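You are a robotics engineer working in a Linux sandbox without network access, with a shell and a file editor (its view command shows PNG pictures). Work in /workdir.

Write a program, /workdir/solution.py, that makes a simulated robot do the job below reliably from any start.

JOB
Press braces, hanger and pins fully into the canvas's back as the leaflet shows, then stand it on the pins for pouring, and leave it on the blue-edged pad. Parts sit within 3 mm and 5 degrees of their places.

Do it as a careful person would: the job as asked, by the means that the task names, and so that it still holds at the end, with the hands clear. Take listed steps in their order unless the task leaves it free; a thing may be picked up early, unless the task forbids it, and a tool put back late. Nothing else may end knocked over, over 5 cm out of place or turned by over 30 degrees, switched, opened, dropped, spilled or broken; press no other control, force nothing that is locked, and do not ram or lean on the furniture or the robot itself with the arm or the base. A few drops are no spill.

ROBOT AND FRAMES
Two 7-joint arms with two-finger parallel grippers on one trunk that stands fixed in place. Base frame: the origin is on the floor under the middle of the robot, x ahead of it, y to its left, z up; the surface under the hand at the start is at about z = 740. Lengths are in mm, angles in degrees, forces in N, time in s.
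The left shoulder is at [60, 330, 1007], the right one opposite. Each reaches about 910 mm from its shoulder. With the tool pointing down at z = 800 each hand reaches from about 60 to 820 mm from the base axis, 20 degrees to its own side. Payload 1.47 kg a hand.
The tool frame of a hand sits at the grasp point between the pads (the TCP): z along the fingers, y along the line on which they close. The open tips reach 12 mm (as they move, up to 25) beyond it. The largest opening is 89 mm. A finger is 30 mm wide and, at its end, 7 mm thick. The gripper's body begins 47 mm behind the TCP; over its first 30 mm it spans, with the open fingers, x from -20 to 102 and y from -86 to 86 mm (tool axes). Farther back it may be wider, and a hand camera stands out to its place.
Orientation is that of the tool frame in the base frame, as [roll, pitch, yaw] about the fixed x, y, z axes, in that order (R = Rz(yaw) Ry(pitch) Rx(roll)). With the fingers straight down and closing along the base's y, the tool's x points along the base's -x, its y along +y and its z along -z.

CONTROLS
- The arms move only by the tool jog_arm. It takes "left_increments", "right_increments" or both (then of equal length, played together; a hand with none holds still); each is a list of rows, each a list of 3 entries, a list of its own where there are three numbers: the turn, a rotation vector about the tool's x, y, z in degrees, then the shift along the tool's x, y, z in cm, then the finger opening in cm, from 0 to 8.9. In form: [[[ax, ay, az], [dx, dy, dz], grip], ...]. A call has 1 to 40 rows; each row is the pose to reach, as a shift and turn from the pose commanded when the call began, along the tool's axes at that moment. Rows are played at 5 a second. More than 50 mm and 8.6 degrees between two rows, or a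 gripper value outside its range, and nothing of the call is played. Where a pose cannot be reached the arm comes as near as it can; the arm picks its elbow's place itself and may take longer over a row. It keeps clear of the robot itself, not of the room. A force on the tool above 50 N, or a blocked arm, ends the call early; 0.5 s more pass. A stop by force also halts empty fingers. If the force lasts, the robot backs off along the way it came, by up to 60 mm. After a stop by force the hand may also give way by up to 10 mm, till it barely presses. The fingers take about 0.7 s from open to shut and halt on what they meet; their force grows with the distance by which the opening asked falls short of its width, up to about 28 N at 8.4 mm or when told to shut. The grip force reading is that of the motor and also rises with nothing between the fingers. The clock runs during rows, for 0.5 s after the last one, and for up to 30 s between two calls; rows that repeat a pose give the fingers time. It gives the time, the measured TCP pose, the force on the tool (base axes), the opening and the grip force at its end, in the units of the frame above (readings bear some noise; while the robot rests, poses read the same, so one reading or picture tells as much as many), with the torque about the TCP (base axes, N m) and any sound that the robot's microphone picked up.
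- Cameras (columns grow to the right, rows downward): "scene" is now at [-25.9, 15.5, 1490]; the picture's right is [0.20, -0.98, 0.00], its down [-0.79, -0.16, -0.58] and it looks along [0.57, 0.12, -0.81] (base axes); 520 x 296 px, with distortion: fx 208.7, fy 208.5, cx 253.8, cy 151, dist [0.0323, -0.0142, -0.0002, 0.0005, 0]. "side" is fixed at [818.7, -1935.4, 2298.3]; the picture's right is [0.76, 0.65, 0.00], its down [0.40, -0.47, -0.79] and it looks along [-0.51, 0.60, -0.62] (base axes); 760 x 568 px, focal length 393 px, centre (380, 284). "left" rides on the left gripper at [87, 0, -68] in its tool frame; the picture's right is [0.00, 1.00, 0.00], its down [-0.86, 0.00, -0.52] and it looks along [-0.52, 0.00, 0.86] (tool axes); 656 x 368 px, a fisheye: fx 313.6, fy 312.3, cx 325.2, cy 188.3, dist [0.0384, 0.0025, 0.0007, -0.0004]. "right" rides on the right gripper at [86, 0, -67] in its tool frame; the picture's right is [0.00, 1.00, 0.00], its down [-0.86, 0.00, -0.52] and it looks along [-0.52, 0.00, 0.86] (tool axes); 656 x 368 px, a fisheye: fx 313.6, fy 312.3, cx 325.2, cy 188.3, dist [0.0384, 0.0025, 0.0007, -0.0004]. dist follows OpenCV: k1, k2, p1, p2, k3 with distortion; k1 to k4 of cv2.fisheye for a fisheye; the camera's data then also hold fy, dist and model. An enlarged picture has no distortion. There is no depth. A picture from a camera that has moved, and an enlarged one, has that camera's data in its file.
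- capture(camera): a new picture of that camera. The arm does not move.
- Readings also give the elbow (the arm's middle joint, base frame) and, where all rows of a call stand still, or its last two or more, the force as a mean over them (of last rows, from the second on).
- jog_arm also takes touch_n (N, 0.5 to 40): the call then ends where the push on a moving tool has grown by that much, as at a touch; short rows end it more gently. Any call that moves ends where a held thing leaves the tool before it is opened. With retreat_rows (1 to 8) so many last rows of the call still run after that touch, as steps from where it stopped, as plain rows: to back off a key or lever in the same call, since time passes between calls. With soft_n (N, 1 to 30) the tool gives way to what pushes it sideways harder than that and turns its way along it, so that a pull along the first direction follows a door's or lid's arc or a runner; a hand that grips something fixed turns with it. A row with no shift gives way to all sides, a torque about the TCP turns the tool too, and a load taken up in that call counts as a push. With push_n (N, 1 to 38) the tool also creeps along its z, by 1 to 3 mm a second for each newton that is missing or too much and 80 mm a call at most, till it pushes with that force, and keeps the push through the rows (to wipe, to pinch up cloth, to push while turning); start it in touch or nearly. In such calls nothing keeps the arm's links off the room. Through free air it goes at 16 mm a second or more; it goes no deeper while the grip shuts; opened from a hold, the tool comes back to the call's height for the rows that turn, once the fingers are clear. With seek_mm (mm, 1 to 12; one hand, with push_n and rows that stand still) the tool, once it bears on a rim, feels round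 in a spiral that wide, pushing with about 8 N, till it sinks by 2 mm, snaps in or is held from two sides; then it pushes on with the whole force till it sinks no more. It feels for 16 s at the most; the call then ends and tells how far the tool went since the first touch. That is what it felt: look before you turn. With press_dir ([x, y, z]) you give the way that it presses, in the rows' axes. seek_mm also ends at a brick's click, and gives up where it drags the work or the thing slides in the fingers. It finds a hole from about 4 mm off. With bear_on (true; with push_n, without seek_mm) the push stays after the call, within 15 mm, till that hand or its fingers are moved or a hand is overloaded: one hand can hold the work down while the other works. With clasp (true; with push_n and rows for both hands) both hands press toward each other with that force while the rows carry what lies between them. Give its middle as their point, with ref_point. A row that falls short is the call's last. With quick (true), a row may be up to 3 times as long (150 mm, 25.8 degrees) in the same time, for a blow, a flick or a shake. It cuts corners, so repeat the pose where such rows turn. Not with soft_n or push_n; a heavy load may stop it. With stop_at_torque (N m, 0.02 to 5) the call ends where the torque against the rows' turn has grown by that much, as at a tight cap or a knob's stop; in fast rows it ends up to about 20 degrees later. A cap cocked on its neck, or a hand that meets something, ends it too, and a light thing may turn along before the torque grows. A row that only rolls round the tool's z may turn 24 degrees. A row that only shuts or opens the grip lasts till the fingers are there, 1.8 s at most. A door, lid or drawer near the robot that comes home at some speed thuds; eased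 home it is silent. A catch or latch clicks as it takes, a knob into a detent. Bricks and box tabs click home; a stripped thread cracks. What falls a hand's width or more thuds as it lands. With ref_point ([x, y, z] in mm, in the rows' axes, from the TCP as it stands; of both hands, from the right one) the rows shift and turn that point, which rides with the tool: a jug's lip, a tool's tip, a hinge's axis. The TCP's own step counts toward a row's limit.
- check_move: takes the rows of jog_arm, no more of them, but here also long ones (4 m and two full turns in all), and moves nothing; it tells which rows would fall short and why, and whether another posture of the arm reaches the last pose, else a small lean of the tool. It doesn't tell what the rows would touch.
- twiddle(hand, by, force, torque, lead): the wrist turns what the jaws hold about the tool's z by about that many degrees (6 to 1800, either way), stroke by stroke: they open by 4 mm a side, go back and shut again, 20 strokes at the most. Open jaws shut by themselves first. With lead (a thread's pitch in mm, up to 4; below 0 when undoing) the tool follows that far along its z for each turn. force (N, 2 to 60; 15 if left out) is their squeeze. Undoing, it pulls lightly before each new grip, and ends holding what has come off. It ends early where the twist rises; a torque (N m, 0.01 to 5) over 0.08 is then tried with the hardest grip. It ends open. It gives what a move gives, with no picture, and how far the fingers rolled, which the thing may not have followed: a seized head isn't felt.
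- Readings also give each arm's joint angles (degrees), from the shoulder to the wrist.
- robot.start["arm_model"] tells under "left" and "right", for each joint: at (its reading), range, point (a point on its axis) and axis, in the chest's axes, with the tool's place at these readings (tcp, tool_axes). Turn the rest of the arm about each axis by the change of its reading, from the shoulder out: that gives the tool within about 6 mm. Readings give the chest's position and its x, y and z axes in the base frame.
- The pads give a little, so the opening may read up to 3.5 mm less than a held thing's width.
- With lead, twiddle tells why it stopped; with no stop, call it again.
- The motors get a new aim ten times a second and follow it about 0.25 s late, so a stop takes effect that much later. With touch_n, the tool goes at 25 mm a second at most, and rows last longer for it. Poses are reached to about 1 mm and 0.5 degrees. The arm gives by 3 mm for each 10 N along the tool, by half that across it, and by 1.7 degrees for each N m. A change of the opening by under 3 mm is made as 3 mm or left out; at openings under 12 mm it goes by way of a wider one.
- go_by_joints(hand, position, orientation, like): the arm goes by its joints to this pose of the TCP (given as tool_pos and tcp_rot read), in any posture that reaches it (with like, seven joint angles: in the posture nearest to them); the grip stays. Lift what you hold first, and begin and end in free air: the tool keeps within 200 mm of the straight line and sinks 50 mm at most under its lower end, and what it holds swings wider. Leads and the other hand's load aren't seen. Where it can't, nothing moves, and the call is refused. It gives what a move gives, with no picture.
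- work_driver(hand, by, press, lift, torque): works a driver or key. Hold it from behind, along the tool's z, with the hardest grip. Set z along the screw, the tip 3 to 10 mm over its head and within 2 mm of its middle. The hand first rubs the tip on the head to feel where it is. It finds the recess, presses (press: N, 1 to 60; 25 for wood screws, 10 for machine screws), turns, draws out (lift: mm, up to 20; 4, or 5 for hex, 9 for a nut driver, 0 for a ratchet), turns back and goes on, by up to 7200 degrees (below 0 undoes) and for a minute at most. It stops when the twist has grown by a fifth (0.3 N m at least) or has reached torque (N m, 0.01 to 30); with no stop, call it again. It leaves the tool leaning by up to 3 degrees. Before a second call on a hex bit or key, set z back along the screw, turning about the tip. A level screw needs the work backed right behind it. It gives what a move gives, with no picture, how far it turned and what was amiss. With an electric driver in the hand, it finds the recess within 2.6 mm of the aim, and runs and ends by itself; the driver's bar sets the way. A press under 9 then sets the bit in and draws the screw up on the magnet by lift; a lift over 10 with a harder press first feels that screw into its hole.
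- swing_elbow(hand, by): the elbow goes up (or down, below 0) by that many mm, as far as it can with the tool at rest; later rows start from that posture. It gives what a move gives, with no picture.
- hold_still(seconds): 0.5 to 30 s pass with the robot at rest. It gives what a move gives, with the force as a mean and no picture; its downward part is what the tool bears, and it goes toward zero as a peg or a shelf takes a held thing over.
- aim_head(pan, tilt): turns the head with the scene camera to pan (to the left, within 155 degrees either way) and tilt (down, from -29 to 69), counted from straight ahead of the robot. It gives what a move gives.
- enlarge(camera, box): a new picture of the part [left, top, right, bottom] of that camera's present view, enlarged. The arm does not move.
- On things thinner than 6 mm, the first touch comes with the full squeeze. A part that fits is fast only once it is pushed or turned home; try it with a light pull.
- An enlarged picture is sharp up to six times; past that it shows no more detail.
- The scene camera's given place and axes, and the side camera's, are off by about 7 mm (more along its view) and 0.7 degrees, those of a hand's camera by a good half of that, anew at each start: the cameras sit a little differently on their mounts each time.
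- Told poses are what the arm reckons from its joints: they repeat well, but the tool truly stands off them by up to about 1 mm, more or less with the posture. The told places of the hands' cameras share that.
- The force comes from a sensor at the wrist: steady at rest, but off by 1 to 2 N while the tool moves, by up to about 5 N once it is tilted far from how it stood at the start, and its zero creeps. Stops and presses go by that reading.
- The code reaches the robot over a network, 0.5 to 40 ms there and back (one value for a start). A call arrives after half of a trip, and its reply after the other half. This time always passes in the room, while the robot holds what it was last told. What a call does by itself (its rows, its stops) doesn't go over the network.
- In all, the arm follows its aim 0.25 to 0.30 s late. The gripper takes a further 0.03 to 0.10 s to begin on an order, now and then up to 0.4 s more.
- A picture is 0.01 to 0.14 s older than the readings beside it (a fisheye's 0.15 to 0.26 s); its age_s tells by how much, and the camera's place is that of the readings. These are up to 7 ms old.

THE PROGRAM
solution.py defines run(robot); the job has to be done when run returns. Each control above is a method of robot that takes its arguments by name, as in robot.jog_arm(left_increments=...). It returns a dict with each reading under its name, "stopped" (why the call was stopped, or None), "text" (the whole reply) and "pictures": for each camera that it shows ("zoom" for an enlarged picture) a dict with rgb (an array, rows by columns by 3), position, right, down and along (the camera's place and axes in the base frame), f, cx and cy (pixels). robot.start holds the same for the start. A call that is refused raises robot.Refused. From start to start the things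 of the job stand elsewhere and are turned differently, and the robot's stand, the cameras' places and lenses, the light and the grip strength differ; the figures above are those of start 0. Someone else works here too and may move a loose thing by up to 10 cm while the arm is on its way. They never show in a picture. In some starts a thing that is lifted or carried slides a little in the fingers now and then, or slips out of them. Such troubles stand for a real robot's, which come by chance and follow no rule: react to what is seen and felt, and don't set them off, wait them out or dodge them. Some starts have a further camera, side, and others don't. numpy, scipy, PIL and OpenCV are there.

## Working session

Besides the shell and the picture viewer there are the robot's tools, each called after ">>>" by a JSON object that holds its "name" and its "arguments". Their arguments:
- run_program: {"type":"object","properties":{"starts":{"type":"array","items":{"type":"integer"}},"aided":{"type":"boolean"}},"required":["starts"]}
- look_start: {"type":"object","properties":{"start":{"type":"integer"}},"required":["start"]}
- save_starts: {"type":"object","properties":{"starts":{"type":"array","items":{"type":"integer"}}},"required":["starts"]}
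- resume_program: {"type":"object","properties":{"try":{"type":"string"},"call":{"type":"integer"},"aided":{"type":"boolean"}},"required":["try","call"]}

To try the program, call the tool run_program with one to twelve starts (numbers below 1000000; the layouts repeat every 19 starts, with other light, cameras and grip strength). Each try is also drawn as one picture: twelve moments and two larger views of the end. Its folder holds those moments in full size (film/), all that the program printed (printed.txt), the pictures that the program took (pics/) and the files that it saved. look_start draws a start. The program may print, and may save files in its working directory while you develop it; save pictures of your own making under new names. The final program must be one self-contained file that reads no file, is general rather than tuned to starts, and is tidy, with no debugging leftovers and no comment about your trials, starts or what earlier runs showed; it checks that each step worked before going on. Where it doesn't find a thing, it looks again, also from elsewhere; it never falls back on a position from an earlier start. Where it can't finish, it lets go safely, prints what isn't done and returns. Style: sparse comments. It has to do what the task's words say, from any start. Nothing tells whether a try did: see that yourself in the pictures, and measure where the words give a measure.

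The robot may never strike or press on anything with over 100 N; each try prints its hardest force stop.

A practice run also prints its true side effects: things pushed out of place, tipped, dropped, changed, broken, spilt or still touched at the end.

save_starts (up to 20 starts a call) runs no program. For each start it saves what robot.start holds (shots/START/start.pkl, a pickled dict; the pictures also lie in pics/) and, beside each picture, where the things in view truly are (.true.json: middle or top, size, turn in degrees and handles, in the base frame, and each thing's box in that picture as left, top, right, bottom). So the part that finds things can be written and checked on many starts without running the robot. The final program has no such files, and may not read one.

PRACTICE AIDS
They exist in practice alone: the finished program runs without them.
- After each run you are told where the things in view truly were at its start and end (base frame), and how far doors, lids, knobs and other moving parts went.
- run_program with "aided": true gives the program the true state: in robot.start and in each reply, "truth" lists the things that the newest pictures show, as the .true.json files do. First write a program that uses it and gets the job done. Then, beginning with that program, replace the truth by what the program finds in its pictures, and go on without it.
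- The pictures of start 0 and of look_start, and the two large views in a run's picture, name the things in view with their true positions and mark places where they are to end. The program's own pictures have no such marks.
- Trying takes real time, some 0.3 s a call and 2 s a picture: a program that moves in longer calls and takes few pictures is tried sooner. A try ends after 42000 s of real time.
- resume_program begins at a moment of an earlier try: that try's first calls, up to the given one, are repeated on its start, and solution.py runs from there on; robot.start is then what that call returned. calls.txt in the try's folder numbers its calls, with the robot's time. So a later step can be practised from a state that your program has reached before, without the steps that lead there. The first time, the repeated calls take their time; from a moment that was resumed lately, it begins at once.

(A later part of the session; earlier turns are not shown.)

```bash
cd /workdir; cat src/d_outline.py src/e_sight.py
```

```text
def loop(corners, z=0.0):
    points = [(x, y, z) for x, y in corners]
    return list(zip(points, points[1:] + points[:1]))


def rectangle(a, b, z=0.0, x=0.0, y=0.0):
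    return loop([(x + a, y + b), (x - a, y + b), (x - a, y - b), (x + a, y - b)], z)


def corners(half):
    return np.array([(x, y, z) for x in (1, -1) for y in (1, -1) for z in (1, -1)]) * half


def along_edges(edges, step):
    """Points spread along the edges, and the edges' directions there."""
    points, directions = [], []
    for a, b in np.array(edges, float):
        n = max(1, round(norm(b - a) / step))
        points += [a + (b - a) * (k + 0.5) / n for k in range(n)]
        directions += [unit(b - a)] * n
    return np.array(points), np.array(directions)


def edge_field(pictures, grid, faint):
    """The direction of the edges in a plan view, as a vector of twice the angle and of a length up to one."""
    total, seen = 0, 0
    for picture in pictures:
        rgb, shown = picture.plan_view(grid)
        level = cv2.GaussianBlur(np.log(rgb + 12), (0, 0), 0.7)
        gx, gy = (cv2.Sobel(level, -1, dx, 1 - dx, scale=1 / 8) for dx in (1, 0))
        field = cv2.GaussianBlur(np.dstack([(gy * gy - gx * gx).sum(2), -2 * (gx * gy).sum(2)]), (0, 0), 0.6)
        shown = cv2.erode(shown.astype(np.uint8), np.ones((5, 5)))[..., None]
        total = total + shown * field / (np.linalg.norm(field, axis=2, keepdims=True) + 3 * faint ** 2)
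        seen = seen + shown
    return (total / np.maximum(seen, 1)).astype(np.float32)


def match(image, grid, template, yaws, count, apart):
    """The best places of a template, which is a function of the yaw, in a plan view: (score, pose), best first."""
    best, best_yaw = np.full(image.shape[:2], -9.0), np.zeros(image.shape[:2])
    for yaw in yaws:
        pattern = template(yaw).astype(np.float32)
        n = len(pattern) // 2
        score = cv2.matchTemplate(cv2.copyMakeBorder(image, n, n, n, n, cv2.BORDER_CONSTANT), pattern, cv2.TM_CCORR)
        best_yaw[score > best] = yaw
        best = np.maximum(best, score)
    found = []
    for _ in range(count):
        row, column = np.unravel_index(best.argmax(), best.shape)
        found.append((best[row, column], Pose(grid.at(column, row), grid.pose.R @ turn(Z, best_yaw[row, column]))))
        cv2.circle(best, (int(column), int(row)), int(apart / grid.step), -9.0, -1)
    return found


def search(pictures, grid, edges, yaws, count=1, apart=20.0, faint=0.03, absent=()):
    """Where a flat outline lies in the grid's plane; the absent edges count against a place."""
    points, directions = along_edges(list(edges) + list(absent), grid.step / 2)
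    present = len(along_edges(edges, grid.step / 2)[0])
    weights = np.where(np.arange(len(points)) < present, 1, -1)[:, None] / present
    n = int(np.linalg.norm(points[:, :2], axis=1).max() / grid.step) + 2

    def template(yaw):
        at = np.round(points @ turn(Z, yaw).T / grid.step).astype(int) + n
        angle = 2 * (np.arctan2(directions[:, 1], directions[:, 0]) + np.radians(yaw))
        pattern = np.zeros((2 * n + 1, 2 * n + 1, 2))
        np.add.at(pattern, (at[:, 1], at[:, 0]), np.stack([np.cos(angle), np.sin(angle)], 1) * weights)
        return pattern

    return match(edge_field(pictures, grid, faint), grid, template, yaws, count, apart)


def search_patch(image, grid, inside, around, radius, yaws, count=1, apart=20.0):
    """Where a plan view is higher inside a shape than around it; both are tests on x and y."""
    near = Grid(Pose(), radius, grid.step)

    def template(yaw):
        x, y, _ = np.moveaxis(near.points @ turn(Z, yaw), -1, 0)
        plus, minus = inside(x, y), around(x, y) & ~inside(x, y)
        return plus / plus.sum() - minus / minus.sum()

    return match(image.astype(np.float32), grid, template, yaws, count, apart)


def within(a, b):
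    return lambda x, y: (np.abs(x) < a) & (np.abs(y) < b)


def nudged(pose, by):
    """Shifted and turned in its own axes."""
    return pose @ Pose(by[:3], turned(by[3:]))


def edges_near(picture, points, directions, reach, faint):
    """For points on an outline: which are shown, the edge found near each, its normal, the scale and its strength."""
    uv = picture.project(points)
    tangent = picture.project(points + directions) - uv
    tangent /= np.linalg.norm(tangent, axis=1, keepdims=True) + 1e-9
    normal = tangent[:, ::-1] * (1, -1)
    scale = picture.f / np.linalg.norm(points - picture.camera.p, axis=1)
    span = max(2.5, reach * np.median(scale))
    offsets = np.arange(-np.ceil(2 * span) - 4, np.ceil(2 * span) + 5) / 2
    probes = uv[:, None] + offsets[:, None] * normal[:, None]
    shown = picture.shows(probes).all(1)
    level = sum(picture.sample(probes + s * tangent[:, None]) for s in (-2, -1, 0, 1, 2)) / 5
    level /= level.mean(1, keepdims=True) + 12
    slope = np.linalg.norm(level[:, 4:] + level[:, 3:-1] - level[:, 1:-3] - level[:, :-4], axis=2) / 3
    offsets = offsets[2:-2]
    left, middle, right = slope[:, :-2], slope[:, 1:-1], slope[:, 2:]
    worth = (middle >= left) * (middle > right) * np.sqrt(middle) * np.exp(-(offsets[1:-1] / span) ** 2)
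    pick = np.arange(len(uv)), worth.argmax(1)
    fine = 0.25 * (left - right)[pick] / np.minimum((left - 2 * middle + right)[pick], -1e-9)
    strength = (worth[pick] > 0) * middle[pick] ** 2 / (middle[pick] ** 2 + 3 * faint ** 2)
    return shown, uv + (offsets[1:-1][pick[1]] + np.clip(fine, -0.5, 0.5))[:, None] * normal, normal, scale, strength


LEVEL, FIXED = (20, 20, 0.01, 0.01, 0.01, 20), (0.01,) * 6


def fit_outline(pictures, pose, edges, reaches=(4, 2, 1), doubt=LEVEL, step=3.0, faint=0.02):
    """Moves an outline onto the pictures' edges, each way as freely as the doubt says.

    Tells the pose, and the share of the outline in view that lies on an edge.
    """
    points, directions = along_edges(edges, step)
    doubt, by, share = np.array(doubt, float), np.zeros(6), 0.0
    for reach in reaches:
        now = nudged(pose, by)
        found = [edges_near(p, now(points), directions @ now.R.T, reach, faint) for p in pictures]
        weight = np.concatenate([strength[shown] for shown, _, _, _, strength in found])
        if len(weight) < 8:
            return pose, 0.0

        def misses(by):
            at = nudged(pose, by)(points)
            return np.concatenate([(((p.project(at) - uv) * normal).sum(1) / scale)[shown]
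                                   for p, (shown, uv, normal, scale, _) in zip(pictures, found)])

        for _ in range(5):
            miss = misses(by)
            J = np.stack([misses(by + 0.01 * d) - miss for d in np.eye(6)], 1) / 0.01
            w = weight / (1 + (3 * miss / reach) ** 2) / reach ** 2
            by = by - np.linalg.solve(J.T * w @ J + np.diag(doubt ** -2), J.T * w @ miss + by / doubt ** 2)
        share = float(np.mean(weight * np.exp(-(1.5 * misses(by) / reach) ** 2)))
    return nudged(pose, by), share


def refit(pictures, pose, edges, shifts, *arguments):
    """The best of several fits, begun from the pose shifted in its own axes."""
    return max((fit_outline(pictures, pose @ Pose(shift), edges, *arguments) for shift in shifts), key=lambda fit: fit[1])


FRAME = rectangle(*CANVAS) + rectangle(*(CANVAS - BAR))
POCKETS = [edge for yaw, inner, end in ((0, 139.8, 153.8), (90, 101.7, 115.4), (180, 139.8, 153.8), (270, 101.7, 115.4))
           for edge in flat(0, 0, 0, yaw)(loop([(inner, 12.85), (end, 12.85), (end, -12.85), (inner, -12.85)])[:3])]
RINGS = np.vstack([PIN_HOLES, HANGER_HOLES])
PAD_EDGES = rectangle(*PAD) + rectangle(*(PAD - PAD_BORDER))

# The leaflet leans back from its foot; its largest black drawing is this far along and up the sheet.
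SHEET = Pose(R=turn(X, 62))
SHEET_HALF = np.array([210.0, 150.0])
DRAWING, DRAWING_HALF = np.array([123.5, 66.0, 0.0]), np.array([66.5, 52.0])


def brightness(rgb):
    return np.log(rgb.mean(-1) + 8)


def find_pad(picture):
    grid = Grid(flat(600, 50, TABLE, 0), (400, 500), 5)
    rgb, shown = picture.plan_view(grid)
    blue = np.log(rgb[..., 2] + 12) - np.log(rgb[..., 0] + 12)
    outer, inner = within(*PAD), within(*(PAD - PAD_BORDER))
    score, pad = search_patch(np.clip(blue - np.median(blue[shown]), 0, 0.5) * shown, grid,
                              lambda x, y: outer(x, y) & ~inner(x, y), within(*(PAD + 30)), 350, range(-45, 45, 3))[0]
    dbg('pad', score, pad, fit_outline([picture], pad, PAD_EDGES, (10, 5, 3), step=10))  #DBG
    return fit_outline([picture], pad, PAD_EDGES, (10, 5, 3), step=10)[0] if score > 0.06 else None


def find_leaflet(picture, pad):
    """The pose of the leaflet's foot, which stands behind the pad."""
    edges, fits = SHEET(rectangle(*SHEET_HALF, y=SHEET_HALF[1]) + 3 * rectangle(*DRAWING_HALF, 0, *DRAWING[:2])), []
    for behind in (170, 240):
        grid = Grid(flat(pad.p[0] + behind, pad.p[1], TABLE, -90) @ SHEET @ Pose((0, 70, 0)), (480, 160), 4)
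        dark = -brightness(picture.plan_view(grid)[0])
        for score, drawing in search_patch(dark, grid, within(*DRAWING_HALF), within(*(DRAWING_HALF + 16)), 90, [0], 2, 100):
            middle = picture.on_level(picture.project(drawing.p), TABLE + SHEET(DRAWING)[2])
            starts = [Pose(middle - turn(Z, yaw) @ SHEET(DRAWING), turn(Z, yaw)) for yaw in range(-110, -65, 5)]
            fits += [fit_outline([picture], start, edges, (14, 8, 5), step=10) for start in starts if score > 0.5]
    foot, share = max(fits, key=lambda fit: fit[1], default=(None, 0))
    dbg('leaflet', foot, share)  #DBG
    return foot if share > 0.45 else None


def back_up(picture, canvas):
    """Whether the canvas shows its wooden bars."""
    rgb = picture.sample(picture.project(canvas(along_edges(rectangle(*(CANVAS - BAR / 2)), 20)[0]))[None])[0] + 8
    dbg('back up', np.median(rgb[:, 0] / rgb[:, 2]))  #DBG
    return np.median(rgb[:, 0] / rgb[:, 2]) > 1.4


def find_ring(picture, place, reach):
    """Where in the picture the dark ring round a hole of the canvas is."""
    grid, spot = Grid(Pose(place), reach + 6.5, 0.25), Grid(Pose(), 6.5, 0.25)
    rgb, shown = picture.plan_view(grid)
    if shown.mean() < 0.5:
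        return None
    radius, pixel = np.hypot(spot.x, spot.y), norm(place - picture.camera.p) / picture.f
    ring = np.where(radius < 3.55, np.clip(1.5 * pixel - 0.3, 0, 0.75), radius < 4.95)
    pattern = cv2.GaussianBlur(-ring.astype(np.float32), (0, 0), max(2, 3 * pixel))
    score = cv2.matchTemplate(np.ascontiguousarray(rgb[..., 0]), pattern, cv2.TM_CCOEFF_NORMED)
    row, column = np.unravel_index(score.argmax(), score.shape)
    inside = 0 < row < len(score) - 1 and 0 < column < len(score) - 1
    if score.max() < 0.6 or not inside or not shown[row:row + len(ring), column:column + len(ring)].all():
        return None
    lines = score[row, column - 1:column + 2], score[row - 1:row + 2, column]
    fine = [0.5 * (a - c) / min(a - 2 * b + c, -1e-9) for a, b, c in lines]
    return picture.project(grid.at(*(spot.count + (column, row) + fine)))


def find_rings(picture, canvas, reach, rings):
    found = [(picture, ring, find_ring(picture, canvas(ring), reach)) for ring in rings]
    return [f for f in found if f[2] is not None]


def fit_rings(sights, canvas):
    def misses(by):
        pose = canvas @ flat(by[0], by[1], 0, by[2])
        return np.concatenate([(p.on_level(uv, BACK) - pose(ring))[:2] for p, ring, uv in sights] + [by / (50, 50, 1)])

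    by = least_squares(misses, np.zeros(3), loss='soft_l1', f_scale=0.4).x
    return canvas @ flat(by[0], by[1], 0, by[2])


def fit_camera(sights, canvas):
    """How a hand's camera sits off its told place, and where the canvas is, from rings seen from several sides."""
    def misses(by):
        pose = canvas @ flat(by[6], by[7], 0, by[8])
        for picture, _, _ in sights:
            picture.camera = nudged(picture.told, by[:6])
        return np.concatenate([(p.on_level(uv, BACK) - pose(ring))[:2] for p, ring, uv in sights] +
                              [by[:3] / 12, by[3:6] / 1.5])

    by = least_squares(misses, np.zeros(9), loss='soft_l1', f_scale=0.5).x
    by = least_squares(misses, by, loss='cauchy', f_scale=0.7).x
    allowed = [0.7 + norm(p.camera.p - canvas(ring)) / 130 for p, ring, _ in sights]
    agreeing = (np.linalg.norm(misses(by)[:-6].reshape(-1, 2), axis=1) < allowed).sum()
    return nudged(Pose(), by[:6]), canvas @ flat(by[6], by[7], 0, by[8]), agreeing


# A brace's frame: origin in the middle of its upper face, x along it.
Brace = namedtuple('Brace', 'name half seat')
LONG = Brace('long brace', np.array([153.5, 12.5, 5.0]), Pose())
SHORT = Brace('short brace', np.array([115.0, 12.5, 5.0]), flat(0, 0, 0, 90))


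def brace_edges(brace):
    edges = rectangle(*brace.half[:2])
    return edges + 3 * edges[1::2]


def woodiness(rgb):
    return np.log(np.maximum(rgb[..., 0] - rgb[..., 2], 0) + 25)


def find_brace(picture, brace, grid):
    """The brace's pose, and how well the faintest of its sides and ends shows."""
    a, b, _ = brace.half
    rgb, shown = picture.plan_view(grid)
    table, yaws = np.median(woodiness(rgb)[shown]), np.arange(0, 180, 1.5)
    beyond = [((s * (a + 6), y, 0), (s * (a + 46), y, 0)) for s in (1, -1) for y in (b, -b)]
    found = search([picture], grid, brace_edges(brace), yaws, 4, 12, absent=beyond)
    found += search_patch((woodiness(rgb) - table) * shown, grid, within(a, b), within(a + 30, b + 8), a + 35, yaws, 3, 12)
    fits = []
    for _, pose in found:
        pose, _ = fit_outline([picture], pose, brace_edges(brace), (8, 4, 2, 1), (8, 5, 10, 0.01, 0.01, 3))
        ends = [Grid(pose @ Pose((x, 0, 0)), (8, 8), 2) for x in (a - 12, 12 - a, a + 12, -a - 12)]
        level = [woodiness(picture.plan_view(g)[0]).mean() for g in ends]
        wooden = min(level[:2]) > table + 0.1 and min(np.subtract(level[:2], level[2:])) > -0.15
        fits.append((pose, wooden * min(fit_outline([picture], pose, [e], (1.2,), FIXED, 2)[1] for e in rectangle(a, b))))
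    dbg(brace.name, [(round(s, 2), p.p.round().tolist()) for p, s in fits])  #DBG
    return max(fits, key=lambda fit: fit[1])


# The hanger's frame: origin in the middle of its back, x along it, y toward its teeth, z away from its prongs.
HANGER = np.array([24.5, 6.0, 8.0])
PRONG = 8.0
HANGER_SEAT = flat(0, HANGER_HOLES[0, 1], HANGER[2], 180)
ON_SIDE = Pose(-Z * HANGER[1], turn(X, 90))
SIDE_EDGES = loop([(24.5, 0), (24.5, 8), (14.5, 8), (14.5, 1.5), (-14.5, 1.5), (-14.5, 8), (-24.5, 8), (-24.5, 0)])
PRONG_EDGES = [((x + side, 9.5, -6), (x + side, 14.5, -6)) for x in (19, -19) for side in (1.25, -1.25)]
NOT_HANGER = [((-13, 8, 0), (13, 8, 0))] + [((s * 27, y, 0), (s * 37, y, 0)) for s in (1, -1) for y in (0, 8)]
BLOCK = np.array([55.0, 90.0, 10.0])


def find_hangers(pictures, area):
    """Likely places of the hanger lying on its side, as poses of the side that is up."""
    grid = Grid(area.pose.moved(Z * 2 * HANGER[1]), area.half, 1.0)
    found = [pose for p in pictures for _, pose in search([p], grid, SIDE_EDGES, range(0, 360, 6), 3, 25, absent=NOT_HANGER)]
    fits = [fit_outline(pictures, pose, SIDE_EDGES + PRONG_EDGES, (1.5, 1), (2, 2, 0.01, 0.01, 0.01, 4), 1.5) for pose in found]
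    fits.sort(key=lambda fit: -fit[1])
    dbg('hangers', [(p.p.round().tolist(), round(s, 2)) for p, s in fits])  #DBG
    return [pose for k, (pose, _) in enumerate(fits) if all(norm(pose.p - p.p) > 15 for p, _ in fits[:k])]


def find_block(pictures, area):
    grid = Grid(area.pose.moved(Z * 2 * BLOCK[2]), area.half, 2.5)
    score, pose = search(pictures, grid, rectangle(*BLOCK[:2]), range(0, 180, 2))[0]
    return fit_outline(pictures, pose, rectangle(*BLOCK[:2]))[0] if score > 0.6 else None
```

```bash
cd /workdir; cat src/f_bench.py src/g_press.py
```

```text
BARE, WHOLE = ('canvas',), ('canvas', 'fitted')


class Bench:
    """The hands, and what is known of the things on the table."""

    def __init__(self, robot):
        self.robot, self.things = robot, {'mast': Box(Pose((-100, 0, 1150)), np.array([75, 75, 450]))}
        self.readings = dict(robot.start, snaps=0)
        self.left, self.right = (Hand(robot, side, self.things, self.readings) for side in ('left', 'right'))
        self.left.other, self.right.other = self.right, self.left
        self.pad = self.canvas = None
        self.fitted, self.pins, self.tried = {}, [], []

    @property
    def snaps(self):
        """How many snaps have been heard in the present step."""
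        return self.readings['snaps']

    def boxes(self, but=()):
        return chosen(self.things, but)

    def forget(self, kind):
        for name in [name for name in self.things if name.startswith(kind)]:
            del self.things[name]

    def worn(self, grip):
        """The cost of a grip that is like one that was tried before."""
        return sum(2 * (length < 30) + 2 * (length < 8 and angle < 8) for length, angle in map(grip.apart, self.tried))

    def use(self, hand):
        """Takes the other hand out of the way."""
        hand.other.park()
        return hand

    def put_canvas(self, pose):
        self.canvas = pose
        self.things['canvas cloth'] = Box(pose @ Pose(-Z * (THICK - 1)), np.append(CANVAS, 1))
        for k in range(4):
            a, b = np.roll(CANVAS, k)
            bar = flat(0, 0, 0, 90 * k) @ Pose((0, b - BAR / 2, -THICK / 2))
            self.things['canvas bar %d' % k] = Box(pose @ bar, np.array([a, BAR / 2, THICK / 2]))
        self.forget('fitted')
        for name, box in self.fitted.items():
            self.things['fitted ' + name] = Box(pose @ box.pose, box.half)

    def hide_fitted(self, picture, kinds, margin):
        for name, box in self.fitted.items():
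            if name.startswith(kinds):
                picture.hide((self.canvas @ box.pose)(corners(box.half + margin)))

    def scene_pictures(self):
        """Pictures from the head with the arms out of the way, first as it stands and then turned about."""
        self.left.park()
        self.right.park()
        self.left.wait()
        for pan in (None, 0, 25, -25):
            if pan is not None:
                self.robot.aim_head(pan=pan, tilt=50)
                self.left.wait()
            yield Picture(self.robot.enlarge(camera='scene', box=[120, 45, 390, 199])['pictures']['zoom'])

    def spot_canvas(self, picture):
        score, pose = search([picture], Grid(flat(600, 50, BACK, 0), (420, 520), 4), FRAME, range(0, 180, 2))[0]
        return fit_outline([picture], pose, FRAME, (8, 4), step=8)[0] if score > 0.5 else None

    def survey(self):
        """Finds the pad, the canvas and the leaflet roughly, with the head's camera."""
        for picture in self.scene_pictures():
            self.pad, canvas = find_pad(picture), self.spot_canvas(picture)
            leaflet = self.pad and find_leaflet(picture, self.pad)
            if canvas and leaflet:
                self.put_leaflet(leaflet)
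                return self.put_canvas(canvas)
        raise Trouble('the pad, the canvas and the leaflet were not all found')

    def see_pad(self):
        """Finds the pad and the leaflet finely, with a hand's camera."""
        hand = self.use(self.left)
        for distance in (460, 420, 500):
            hand.visit(self.pad.p, distance, off=0)
            pad = find_pad(hand.look(self.pad(corners(np.append(PAD + 50, 0)))))
            sheet = self.things['leaflet'].pose
            hand.visit(sheet((40, -50, 0)), distance, slants=(40, 30, 50), off=0)
            leaflet = pad and find_leaflet(hand.look(sheet(corners(np.append(SHEET_HALF + 40, 0)))), pad)
            if leaflet:
                self.pad = pad
                return self.put_leaflet(leaflet)
        raise Trouble('the pad and the leaflet were not found')

    def put_leaflet(self, foot):
        self.things['leaflet'] = Box(foot @ SHEET @ Pose((0, SHEET_HALF[1], -20)), np.append(SHEET_HALF + 5, 25))

    def open_rings(self):
        return [ring for ring in RINGS if all(box_distance(box, ring) > 1 for box in self.fitted.values())]

    def hanger_side(self, picture, pose):
        """How well the picture shows the hanger, or its holes, where they are on a canvas at that pose."""
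        if 'hanger' in self.fitted:
            return fit_outline([picture], pose @ HANGER_SEAT, rectangle(*HANGER[:2]), (3, 1.2), (2, 2, *FIXED[2:]), 1.5)[1]
        return len(find_rings(picture, pose, 7, HANGER_HOLES)) / 2

    def see_canvas(self, hand):
        """Finds the canvas, which lies on its face, from above."""
        self.use(hand)
        if self.canvas.R[2, 2] < 0.9:
            self.put_canvas(flat(*self.canvas.p[:2], BACK, self.canvas.yaw))
        for attempt in range(4):
            hand.visit(self.canvas.p, 400 + 30 * (attempt % 2), off=2)
            hand.clear_view()
            picture = hand.look(self.canvas(corners(np.append(CANVAS, 0))), 25 + 40 * attempt)
            score, pose = search([picture], Grid(Pose(self.canvas.p), 360, 3), FRAME, range(0, 180, 2))[0]
            pose, _ = fit_outline([picture], pose, FRAME, (6, 3), step=6)
            ways = [pose, pose @ flat(0, 0, 0, 180)]
            sides = [self.hanger_side(picture, way) + 0.05 * way.R[:, 0] @ self.canvas.R[:, 0] for way in ways]
            dbg('canvas', score, pose, sides)  #DBG
            if score > 0.45 and back_up(picture, pose):
                pose, centred = ways[np.argmax(sides)], norm(pose.p - self.canvas.p) < 60
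                sights = find_rings(picture, pose, 7, self.open_rings())
                self.put_canvas(fit_rings(sights, pose) if len(sights) > 2 else pose)
                dbg('   ->', self.canvas, true(self.robot, 'pouring canvas'))  #DBG
                if centred and (np.ptp(sides) > 0.2 or attempt > 1):
                    return picture
            elif not hand.load:
                self.put_canvas(next(filter(None, map(self.spot_canvas, self.scene_pictures())), self.canvas))
        raise Trouble('the canvas was not found')

    def check_canvas(self, picture):
        """Corrects the canvas's place from a close picture; tells whether it was there."""
        self.hide_fitted(picture, ('pin', 'hanger'), 3)
        edges = FRAME + 3 * POCKETS + [edge for brace in (LONG, SHORT) if brace.name in self.fitted
                                       for edge in brace.seat(rectangle(*brace.half[:2]))]
        shifts = [(x, y, 0) for x in (0, -4, 4) for y in (0, -4, 4)]
        pose, share = refit([picture], self.canvas, edges, shifts, (3, 1.5, 1), (4, 4, 0.01, 0.01, 0.01, 1.5), 2.5)
        each_way = [fit_outline([picture], pose, [(a, b) for a, b in edges if abs(a[k] - b[k]) > 1], (1,), FIXED, 1.5)[1]
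                    for k in (0, 1)]
        dbg('check canvas', pose, share, np.round(each_way, 2))  #DBG
        found = share > 0.4 and min(each_way) > 0.25
        if found:
            self.put_canvas(pose)
        return found

    def check_holes(self, picture, holes):
        """Corrects the canvas's place so that these holes lie where a close picture shows them."""
        if not self.check_canvas(picture):
            return False
        found = [(hole, find_ring(picture, self.canvas(hole), 4)) for hole in holes]
        shifts = [picture.on_level(uv, BACK) - self.canvas(hole) for hole, uv in found if uv is not None]
        dbg('holes', shifts)  #DBG
        if shifts:
            self.put_canvas(self.canvas.moved(np.mean(shifts, 0)))
        return bool(shifts)

    def calibrate(self, hand):
        """Learns the camera's seat on the hand from the canvas's rings."""
        hand.correction = Pose()
        sights, canvas = find_rings(self.see_canvas(hand), self.canvas, 7, RINGS), self.canvas
        near = min(canvas(PIN_HOLES), key=lambda p: abs(norm(p - hand.shoulder) - 560))
        for target, distance, azimuth, slant, margin in (
                (canvas.p, 330, 80, 0, 220), (near, 170, 80, 0, 25), (near, 170, 0, 30, 25),
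                (near, 170, -80, 0, 25), (canvas.p, 330, -80, 0, 220), (canvas.p, 330, 0, 30, 220)):
            options = list(product((1, 0.75, 0.5, 0.25), (0, 15, 30, -15, -30)))
            hand.begin([[hand.viewpoint(target, distance, bearing(target - hand.shoulder) + a * azimuth, slant + s, 5)]
                        for a, s in options], [3 - 3 * a + abs(s) / 15 for a, s in options], fingers=True)
            sights += find_rings(hand.look(target, margin), canvas, 13, RINGS)
            hand.correction, canvas, agreeing = fit_camera(sights, canvas)
        dbg('calibration', len(sights), hand.correction, canvas, agreeing)  #DBG
        if agreeing < max(15, 0.8 * len(sights)):
            raise Trouble('the pictures of the %s camera do not agree' % hand.side)
        self.put_canvas(canvas)

    def scan(self, hand, area):
        """Pictures from above that show each place of an area of the table twice."""
        self.use(hand)
        a, b = area.half
        pictures = []
        for x, distance, half in ((-0.46 * a, 320, 0.63 * a), (0.46 * a, 320, 0.63 * a), (0, 430, a)):
            hand.visit(area.pose((x, 0, 0)), distance, off=2)
            hand.clear_view()
            pictures.append(hand.look(area.pose((x, 0, 0) + corners((half, b, 0)))))
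            self.hide_fitted(pictures[-1], 'pin', 4)
        return pictures

    def areas(self, side):
        """Where to look for things that belong to one side of the pad: there first, then everywhere else."""
        for y, b in ((340 * side, 200), (0, 250), (600 * side, 150), (-340 * side, 200)):
            middle = self.pad @ Pose((10, y, 0))
            if abs(middle.p[1]) < 800:
                yield self.left if middle.p[1] > 100 else self.right, Box(middle, (270, b))

    def see_brace(self, brace):
        self.things.pop(brace.name, None)
        for hand, area in self.areas(1):
            for shift, distance in ((0, 440), (-100, 380), (100, 380)):
                self.use(hand).visit(area.pose((shift, 0, 0)), distance, off=2)
                hand.clear_view()
                picture = hand.look(area.pose(corners((*area.half, 0))))
                pose, share = find_brace(picture, brace, Grid(area.pose.moved(25 * Z), area.half, 2))
                if share > 0.65:
                    dbg('   ->', pose, true(self.robot, brace.name))  #DBG
                    self.things[brace.name] = Box(pose @ Pose(-Z * brace.half[2]), brace.half)
                    self.things.setdefault('rest of ' + brace.name, Box(flat(*pose.p[:2], TABLE + 9, pose.yaw), (112, 28, 9)))
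                    return pose
        raise Trouble('the %s was not found' % brace.name)

    def see_small_parts(self):
        """Looks over one area after another, notes the loose pins and their block, and yields the pictures."""
        self.put_pins([])
        for k, (hand, area) in enumerate(self.areas(-1)):
            pictures = self.scan(hand, area)
            block = find_block(pictures, area) if k == 0 else None
            if block:
                self.things['block'] = Box(block @ Pose(-Z * BLOCK[2]), BLOCK)
            known = [box.pose.p for name, box in self.things.items() if name.startswith(('loose pin', 'fitted pin'))]
            self.put_pins(self.pins + [p for p in find_pins(pictures, area) if all(norm(pin_middle(p) - k) > 15 for k in known)])
            yield hand, area, pictures

    def put_pins(self, pins):
        self.pins = pins
        self.forget('loose pin')
        for k, pin in enumerate(pins):
            self.things['loose pin %d' % k] = Box(Pose(pin_middle(pin), pin.R), (9.5, 9.5, PIN_HEIGHT / 2))


def lowest_finger(pose, gap):
    balls = finger_balls(gap)
    return (pose(balls[:, :3])[:, 2] - balls[:, 3]).min()


def cramped(bench, pose, gap, name):
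    """The cost of bringing the open fingers down to a pose round the named thing; high where they would touch."""
    room = finger_room([pose.moved(z * Z) for z in (0, 8, 18)], gap, bench.boxes(but=(name, 'canvas cloth'))).min()
    return max(0, 6 - room) / 2 if room > 1 and lowest_finger(pose, gap) > TABLE + 0.5 else 99


def approach(bench, hand, options):
    """Brings the hand over the cheapest grip that it has room for and can reach; tells that option.

    An option is the thing's name and pose, the grip in its frame, the width gripped and a cost.
    """
    options = [(cost + crowding + bench.worn(pose @ grip), (name, pose, grip, width)) for name, pose, grip, width, cost in options
               for crowding in [cramped(bench, pose @ grip, width + 9, name)] if crowding < 20]
    options.sort(key=lambda option: option[0])
    for batch in (options[:25], options[25:200]):
        ways = [[(pose @ grip).moved(z * Z) for z in (70, 0)] for _, (_, pose, grip, _) in batch]
        found = batch and hand.plan(ways, [cost for cost, _ in batch], batch[0][1][3] + 9)
        if found:
            bench.tried.append(ways[found.number][1])
            hand.travel(ways[found.number][0], found.posture)
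            return batch[found.number][1]
    return None


def pinch_at(hand, pose, width, name):
    """Lowers the open fingers round a thing and shuts them on it."""
    def put_back():
        hand.begin([[pose.moved(45 * Z)]])
        hand.feel(pose, 4)

    hand.go(pose.moved(20 * Z))
    hand.settle(pose.moved(20 * Z), 1)
    if hand.feel(pose, 4) > 2.5:
        raise Trouble('the fingers met something over the ' + name)
    hand.take(name, width, put_back)


def put_aside(bench, hand, points, pitches=(0,)):
    """Lays a small thing, whose outermost points are given in the tool's frame, on a free spot that is easy to reach.

    The hand is turned by one of the pitches about the line on which it closes.
    """
    spots = bench.pad([(x, y, 0) for x in range(-150, 121, 15) for y in range(-440, 100, 15)])
    room = np.min([box_distance(box, spots + 10 * Z) for box in bench.boxes()], 0)
    cost = np.maximum(0, 75 - room) / 8 + np.abs(np.linalg.norm((spots - bench.right.shoulder)[:, :2], axis=1) - 470) / 60
    options = [(k, a, pitch) for k in np.argsort(cost)[:36:6] for a in (0, 50, -50, 100, -100) for pitch in pitches]
    poses = []
    for k, a, pitch in options:
        R = turn(Z, a) @ hand.pose.R @ turn(Y, pitch)
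        thing = points @ R.T
        poses.append(Pose(spots[k] - np.append(thing.mean(0)[:2], thing[:, 2].min()), R))
    pose = poses[hand.begin([[p.moved(50 * Z), p] for p in poses], [cost[k] + abs(a) / 100 for k, a, _ in options])]
    hand.go(pose.moved(15 * Z))
    hand.feel(pose.moved(0.5 * Z), 3)
    hand.release(50)


def fingertips_at(place, azimuth, lean):
    """The pose of a shut hand that bears on a place from above."""
    return Pose(place, tool_axes(azimuth, lean)) @ Pose((13 * np.sign(lean), 0, -tip(0) - 2 * np.tan(np.radians(abs(lean)))))


def bring_fingertips(bench, place, skip):
    """Brings a shut hand over a place, as upright as can be; tells the hand, its azimuth and its lean."""
    for leans in ((0,), (5, 10), (16, 24)):
        options = [(a, lean) for lean in leans for a in (0, -40, 40, -80, 80)]
        for hand in sorted((bench.left, bench.right), key=lambda h: norm(h.pose.p - place) + 2 * norm(h.shoulder - place)):
            out = bearing(place - hand.shoulder)
            poses = [fingertips_at(place, out + a, lean) for a, lean in options]
            found = hand.plan([[pose.moved(40 * Z), pose.moved(-12 * Z)] for pose in poses],
                              [lean / 4 + abs(a) / 200 for a, lean in options], 0, skip)
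            if found:
                bench.use(hand).travel(poses[found.number].moved(40 * Z), found.posture)
                return hand, out + options[found.number][0], options[found.number][1]
    raise Trouble('no hand reaches the place to press')


def press(bench, spot, name):
    """Presses on a spot, given in the canvas's frame, ever harder until the part snaps home; tells how proud it stands."""
    for _ in range(3):
        hand, azimuth, lean = bring_fingertips(bench, bench.canvas(spot), ('canvas', 'fitted ' + name))
        hand.grip(0)
        if bench.check_canvas(hand.look(bench.canvas(spot), 130)):
            break
        bench.see_canvas(hand)
    else:
        raise Trouble('the canvas is not where it was')
    pose = fingertips_at(bench.canvas(spot), azimuth, lean)
    hand.go(pose.moved(15 * Z))
    if hand.move(pose.moved(-5 * Z), speed=20, touch_n=4):
        dbg('press', hand.side, lean, name, spot, hand.pose.p[2] - pose.p[2])  #DBG
        for force in (12, 20, 26, 32, 38, 38):
            if force == 12 or not bench.snaps:
                hand.push(force, [hand.pose] * 10, soft_n=1)
                dbg('   ', force, hand.force, hand.pose.p - pose.p, bench.snaps)  #DBG
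    proud = hand.pose.p[2] - pose.p[2]
    hand.ease_off()
    hand.go(pose.moved(40 * Z))
    return proud


def fit(bench, name, lay, spots, box):
    """Lays a part in its seat, unless it lies there already, and presses it until it is heard to snap home."""
    if name not in bench.fitted and not bench.snaps:
        lay()
    bench.fitted[name] = box
    bench.put_canvas(bench.canvas)
    for spot in spots:
        proud = press(bench, spot, name)
        if bench.snaps:
            return
        if proud < -3.5:
            break
    del bench.fitted[name]
    bench.put_canvas(bench.canvas)
    raise Trouble('the %s did not snap home' % name)


def wiggle(hand, part, force, radius, twist=0.0):
    """Bears down lightly while the held part goes round a widening spiral, so that it drops into its seat."""
    here = hand.pose
    angles, radii = 0.8 * np.arange(39), np.linspace(0.3, 1, 39)
    hand.push(force, [here.swung(turn(Z, twist * r * np.sin(1.7 * a)), part).moved(radius * r * heading(np.degrees(a)))
                      for a, r in zip(angles, radii)] + [here])
```

```bash
cd /workdir; cat src/h_brace.py src/i_hanger.py src/l_run.py
```

```text
def brace_in_view(brace):
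    """The edges of a brace's end, and of its sides near that end."""
    a, b, _ = brace.half - 0.15
    return [((a, -b, 0), (a, b, 0))] * 4 + [((a, y, 0), (a - 150, y, 0)) for y in (b, -b)]


def pick_brace(bench, brace):
    """Picks the brace up and brings it over its seat; tells the grip, its pose in the hand, and the seat."""
    hand, gap = bench.left, 2 * brace.half[1]
    lying = bench.see_brace(brace)
    ways, costs, choices = [], [], []
    for end, seat, lean in product((0, 180), (brace.seat, brace.seat @ flat(0, 0, 0, 180)), (0, 12, 24)):
        grip = pinch(np.array([brace.half[0] - 70, 0, lean / 8 - 8]), tool_axes(0, lean), gap, 0)
        start, goal = lying @ flat(0, 0, 0, end), bench.canvas @ seat
        high = max(start.p[2], BACK + 12) + 22
        near, over = flat(goal.p[0], start.p[1], high, start.yaw), flat(*goal.p[:2], high, goal.yaw)
        path = [start.moved(45 * Z), start, flat(*start.p[:2], high, start.yaw), near]
        ways.append([pose @ grip for pose in path + [near.toward(over, k / 5) for k in range(1, 6)] + [goal]])
        costs.append(lean / 6 + bench.worn(start @ grip) / 2)
        choices.append((start, grip, seat))
    k = bench.use(hand).begin(ways, costs, gap=gap + 14)
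    (start, grip, seat), way = choices[k], ways[k]
    bench.tried.append(start @ grip)
    hand.grip(gap + 14)
    picture = hand.look(start([(brace.half[0] + 15, 0, 0), (brace.half[0] - 130, 0, 0)]), 25)
    seen, share = fit_outline([picture], start, brace_in_view(brace), (4, 2, 1), (4, 3, 3, 0.01, 0.5, 1), 2)
    dbg('pick', start, seen, share)  #DBG
    if share < 0.6:
        raise Trouble('the %s is not where it was' % brace.name)
    pinch_at(hand, seen @ grip, gap, brace.name)
    held = hand.pose.inv() @ seen
    del bench.things[brace.name]
    hand.go(*way[2:-1], speed=120, spin=30)
    return grip, held, seat


def aim_brace(bench, hand, brace, grip, held, seat):
    """Looks at the held brace and the pocket under its end together; tells its pose in the hand."""
    for _ in range(2):
        goal = bench.canvas @ seat
        hand.go(goal @ Pose((-12, 0, 45)) @ grip)
        picture = hand.look(goal([(brace.half[0] + 30, 0, 0), (0, 0, 0)]), 25)
        seen, share = refit([picture], hand.pose @ held, brace_in_view(brace), [(x, 0, 0) for x in (0, -6, 6)],
                            (3, 1.5, 0.8), (5, 1, 1, 0.01, 1, 0.5), 2)
        dbg('held', hand.pose.inv() @ seen, share)  #DBG
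        if share < 0.6:
            raise Trouble('the %s has shifted in the fingers' % brace.name)
        held = hand.pose.inv() @ seen
        picture.hide(seen(corners(brace.half + (2, 2, 1)) - Z * brace.half[2]))
        if bench.check_canvas(picture):
            return held
        bench.see_canvas(hand)
    raise Trouble('the pockets for the %s were not found' % brace.name)


def lay_brace(bench, brace):
    hand = bench.left
    grip, held, seat = pick_brace(bench, brace)

    def height():
        return (hand.pose @ held).p[2] - BACK

    for _ in range(5):
        held = aim_brace(bench, hand, brace, grip, held, seat)
        goal = bench.canvas @ seat @ held.inv()
        hand.go(goal.moved(15 * Z))
        hand.settle(goal.moved(15 * Z), 2)
        hand.feel(goal.moved(2 * Z), 4)
        dbg('lay', height(), hand.read('torque'))  #DBG
        if height() > 2.6:
            wiggle(hand, bench.canvas.p, 5, 2.2, 1.1)
            dbg('wiggled', height(), hand.read('torque'))  #DBG
        if height() < 4.5:
            hand.push(8, [hand.pose] * 5)
            hand.push(1, [hand.pose] * 4)
            hand.release(35)
            return bench.see_canvas(hand)
        hand.go(hand.pose.moved(20 * Z), speed=50)
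    raise Trouble('the %s did not go into its pockets' % brace.name)


def fit_brace(bench, brace):
    reach = brace.half[0] - 25
    fit(bench, brace.name, lambda: lay_brace(bench, brace), brace.seat([(x, 0, 0) for x in (28 * (brace is LONG), reach, -reach)]),
        Box(brace.seat @ Pose(-Z * brace.half[2]), brace.half))


LENGTH, WIDTH = 2 * HANGER[:2]
HANGER_CORNERS = np.vstack([corners(HANGER * (1, 1, 0.5)) - Z * HANGER[2] / 2, [(x, 0, -HANGER[2] - PRONG) for x in (19, -19)]])


def see_hanger(bench):
    """Finds the hanger where it lies on its side; tells the pose of the side that is up."""
    bench.things.pop('loose hanger', None)
    for hand, area, pictures in bench.see_small_parts():
        for guess in find_hangers(pictures, area)[:2]:
            hand.visit(guess.p, 170, off=6)
            picture = hand.look(guess.p, 55)
            _, side = search([picture], Grid(Pose(guess.p), 50, 0.6), SIDE_EDGES, range(0, 360, 3), absent=NOT_HANGER)[0]
            side, share = fit_outline([picture], side, SIDE_EDGES + PRONG_EDGES, (1.5, 0.8), (2, 2, 0.01, 0.01, 0.01, 4), 1)
            dbg('hanger', guess, side, share, true(bench.robot, 'sawtooth hanger'))  #DBG
            if share > 0.55:
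                bench.things['loose hanger'] = Box(side @ Pose((0, 8, -6)), np.array([24.5, 8, 6]))
                return side
    raise Trouble('the hanger was not found')


def end_grip(azimuth, lean, roll, offset):
    """A grip on the two ends of the lying hanger, in the frame of its upper side."""
    rise = 1.2 + (15 - abs(offset)) * np.sin(np.radians(abs(lean))) + 0.55 * abs(roll)
    R = tool_axes(azimuth, lean) @ turn(X, roll)
    return pinch(np.array([0, 4, rise - WIDTH]), R, LENGTH, 0) @ Pose((offset, 0, 0))


def take_hanger(bench, hand, side, grip):
    """Grips the hanger by its ends, starting from above the grip; tells its pose in the hand."""
    hand.grip(LENGTH + 11)
    hand.go((side @ grip).moved(40 * Z))
    picture = hand.look(side((0, 4, -6)), 40)
    seen, share = fit_outline([picture], side, SIDE_EDGES + PRONG_EDGES, (2, 1), (2, 2, 0.01, 0.01, 0.01, 4), 1)
    dbg('take hanger', seen, share)  #DBG
    if share < 0.4:
        raise Trouble('the hanger is not where it was')
    pinch_at(hand, side @ grip, LENGTH, 'hanger')
    del bench.things['loose hanger']
    held = hand.pose.inv() @ side @ ON_SIDE
    held.p[1] = 0
    hand.go(hand.pose.moved(40 * Z), speed=100)
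    return held


def end_grips(side, leans, rolls):
    return [('loose hanger', side, end_grip(azimuth, lean, roll, offset), LENGTH, abs(offset) / 8 + abs(lean) / 10 + abs(roll) / 2)
            for azimuth in (90, -90) for lean in leans for roll in rolls for offset in (0, 8, -8)]


def pick_hanger(bench):
    """Takes the hanger in the upright right hand, after laying it elsewhere if need be; tells its pose there."""
    for _ in range(3):
        side = see_hanger(bench)
        choice = approach(bench, bench.use(bench.right), end_grips(side, [0], [0]))
        if choice:
            return take_hanger(bench, bench.right, *choice[1:3])
        for hand in (bench.right, bench.left):
            choice = approach(bench, bench.use(hand), end_grips(side, (0, 12, -12, 25, -25, 38, -38), (0, 6, -6)))
            if choice:
                put_aside(bench, hand, take_hanger(bench, hand, *choice[1:3])(HANGER_CORNERS))
                break
    raise Trouble('the hanger could not be picked up')


def held_hanger(hand, held):
    """Looks at the hanger in the left hand; tells its pose there."""
    picture, pose = hand.look(hand.pose(held.p), 34), hand.pose @ held
    a, b, c = HANGER - 0.1
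    x = a * np.sign(held.R[0, 0])
    end = [(x, b, 0), (x, b, -c), (x, -b, -c), (x, -b, 0)]
    seen, share = refit([picture], pose, rectangle(a, b) + list(zip(end, end[1:])), [(x, 0, 0) for x in (0, 3, -3, 6, -6)],
                        (2, 1, 0.5), (3, 0.5, 2, 0.5, 3, 0.5), 0.8)
    dbg('held hanger', hand.pose.inv() @ seen, share)  #DBG
    if share < 0.6:
        raise Trouble('the hanger has shifted in the fingers')
    return hand.pose.inv() @ seen @ flat(0, 0, 0, 180 * (toothed(picture, seen) < -0.1))


def toothed(picture, hanger):
    """Above zero if the teeth are on the side that the hanger's y points to."""
    x = np.arange(-11.4, 11.5, 0.2)
    wave = np.exp(2j * np.pi * x / 5.7)
    swings = []
    for side in (1, -1):
        points = np.stack(np.broadcast_arrays(x, side * np.array([[4.6], [5.0], [5.4]]), 0), -1)
        rgb = np.log(picture.sample(picture.project(hanger(points))) + 12).mean(0)
        swings.append(norm(np.abs(wave @ (rgb - rgb.mean(0)))) / len(x))
    dbg('teeth', swings)  #DBG
    return swings[0] - swings[1]


def hand_over(bench, held):
    """The left hand takes the hanger from the right one, from behind; tells its pose in the left hand."""
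    left, right = bench.left, bench.right
    grip = pinch(np.array([6.0, 0, 0]), tool_axes(180), WIDTH, 6.5)
    for roll, yaw in [(r, y) for y in (0, 25, -25, 50, -50) for r in (45, 60, 30)]:
        hanger = Pose(bench.canvas.p + 75 * Z, turn(Z, 180 + yaw) @ turn(X, roll))
        give, take = hanger @ held.inv(), hanger @ grip
        ways = [[pose @ Pose(-Z * back) for back in (90, 0)] for pose in (give, take)]
        plans = [hand.plan([way], gap=70, fingers=True) for hand, way in zip((right, left), ways)]
        if all(plans):
            break
    else:
        raise Trouble('the hands cannot meet')
    dbg('hand over', roll, yaw, plans)  #DBG
    right.travel(ways[0][0], plans[0].posture)
    left.travel(ways[1][0], plans[1].posture)
    left.grip(WIDTH + 14)
    right.go(give)
    hanger, pictures = right.pose @ held, []
    for back in (60, 25):
        left.go(hanger @ grip @ Pose(-Z * back))
        pictures.append(left.look(hanger.p, 34))
    sides = [((-20, y, 0), (20, y, 0)) for y in (HANGER[1], -HANGER[1])]
    seen, share = refit(pictures, hanger, sides, [(0, y, 0) for y in (0, 3, -3)], (2, 1, 0.5), (0.01, 3, 1, 0.01, 0.01, 1), 0.8)
    teeth = sum(toothed(picture, seen) for picture in pictures)
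    dbg('offered', hanger, seen, share, true(bench.robot, 'sawtooth hanger'))  #DBG
    if share < 0.45:
        raise Trouble('the hanger has shifted in the fingers')
    left.go(seen @ grip @ Pose(-Z * 14))
    if left.feel(seen @ grip, 4) > 2.5:
        raise Trouble('the hanger was not handed over')
    held = left.pose.inv() @ seen @ flat(0, 0, 0, 180 * (teeth < 0))
    left.take('hanger', WIDTH, lambda: put_aside(bench, left, held(HANGER_CORNERS)))
    right.grip(LENGTH + 14)
    right.go(right.pose @ Pose(-Z * 90), speed=100)
    return held


def lay_hanger(bench):
    hand = bench.left
    held = hand_over(bench, pick_hanger(bench))
    bench.use(hand)

    def height():
        return (hand.pose @ held).p[2] - BACK - HANGER[2]

    for _ in range(5):
        held = held_hanger(hand, held)
        goal = bench.canvas @ HANGER_SEAT @ held.inv()
        hand.begin([[goal @ Pose((-35, 0, -45)), goal]], skip=BARE)
        if not bench.check_holes(hand.look(bench.canvas(HANGER_HOLES), 70), HANGER_HOLES):
            bench.see_canvas(hand)
            continue
        held = held_hanger(hand, held)
        goal = bench.canvas @ HANGER_SEAT @ held.inv()
        hand.go(goal.moved(12 * Z))
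        hand.settle(goal.moved(12 * Z), 2)
        hand.feel(goal.moved(1.5 * Z), 4)
        dbg('lay', height(), hand.force)  #DBG
        if height() > 4:
            wiggle(hand, bench.canvas(HANGER_SEAT.p), 4, 2.2, 1.5)
            dbg('wiggled', height(), hand.force)  #DBG
        if height() < 4:
            hand.push(4, [hand.pose] * 4, soft_n=1)
            dbg('pushed', height(), hand.force, lowest_finger(hand.pose, WIDTH) - BACK)  #DBG
            hand.shift(Z * max(1.5, BACK + 2 - lowest_finger(hand.pose, WIDTH)))
            return hand.release(35)
        hand.go(hand.pose.moved(25 * Z), speed=50)
    raise Trouble('the hanger did not go into its holes')


def fit_hanger(bench):
    fit(bench, 'hanger', lambda: lay_hanger(bench), HANGER_SEAT([(x, 0, 0) for x in (0, 19, -19)]),
        Box(HANGER_SEAT @ Pose(-Z * HANGER[2] / 2), HANGER * (1, 1, 0.5)))


PREPARING = [('finding the canvas', Bench.survey),
             ('measuring the left camera', lambda bench: bench.calibrate(bench.left)),
             ('finding the pad', Bench.see_pad),
             ('measuring the right camera', lambda bench: bench.calibrate(bench.right)),
             ('finding the small parts', see_hanger),
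             ('finding the braces', lambda bench: [bench.see_brace(brace) for brace in (SHORT, LONG)]),
             ('laying out the canvas', lay_out_canvas)]
FITTING = [('fitting the long brace', lambda bench: fit_brace(bench, LONG)),
           ('fitting the short brace', lambda bench: fit_brace(bench, SHORT)),
           ('fitting the hanger', fit_hanger),
           ('fitting the first pin', lambda bench: fit_corner(bench, 2)),
           ('fitting the second pin', lambda bench: fit_corner(bench, 0)),
           ('fitting the third pin', lambda bench: fit_corner(bench, 1)),
           ('fitting the fourth pin', lambda bench: fit_corner(bench, 3))]
STEPS = PREPARING + FITTING + [('standing the canvas on its pins', turn_over)]


def accomplish(bench, name, step):
    bench.readings['snaps'] = 0
    for attempt in range(8):
        try:
            if attempt and (name, step) in FITTING:
                lay_out_canvas(bench, leeway=60 if attempt < 3 else 15)
            step(bench)
            state(bench)  #DBG
            return True
        except (Trouble, bench.robot.Refused) as trouble:
            print('While %s: %s.' % (name, trouble))
            dbg('TROUBLE', name, trouble, 'call', bench.robot.n)  #DBG
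            for hand in sorted((bench.left, bench.right), key=lambda hand: bool(hand.load)):
                hand.let_go()
    return False


def run(robot):
    bench = Bench(robot)
    first = restore(bench) if 'RESUMED' in globals() else 0  #DBG
    for k, (name, step) in enumerate(STEPS):
        if k < first: continue  #DBG
        bench.step = k + 1  #DBG
        if not accomplish(bench, name, step):
            print('Not done: %s.' % ', '.join(name for name, _ in STEPS[k:]))
            break
    else:
        print('The canvas stands on its pins on the pad.')
    for hand in (bench.left, bench.right):
        with suppress(Trouble, robot.Refused):
            hand.park()
```

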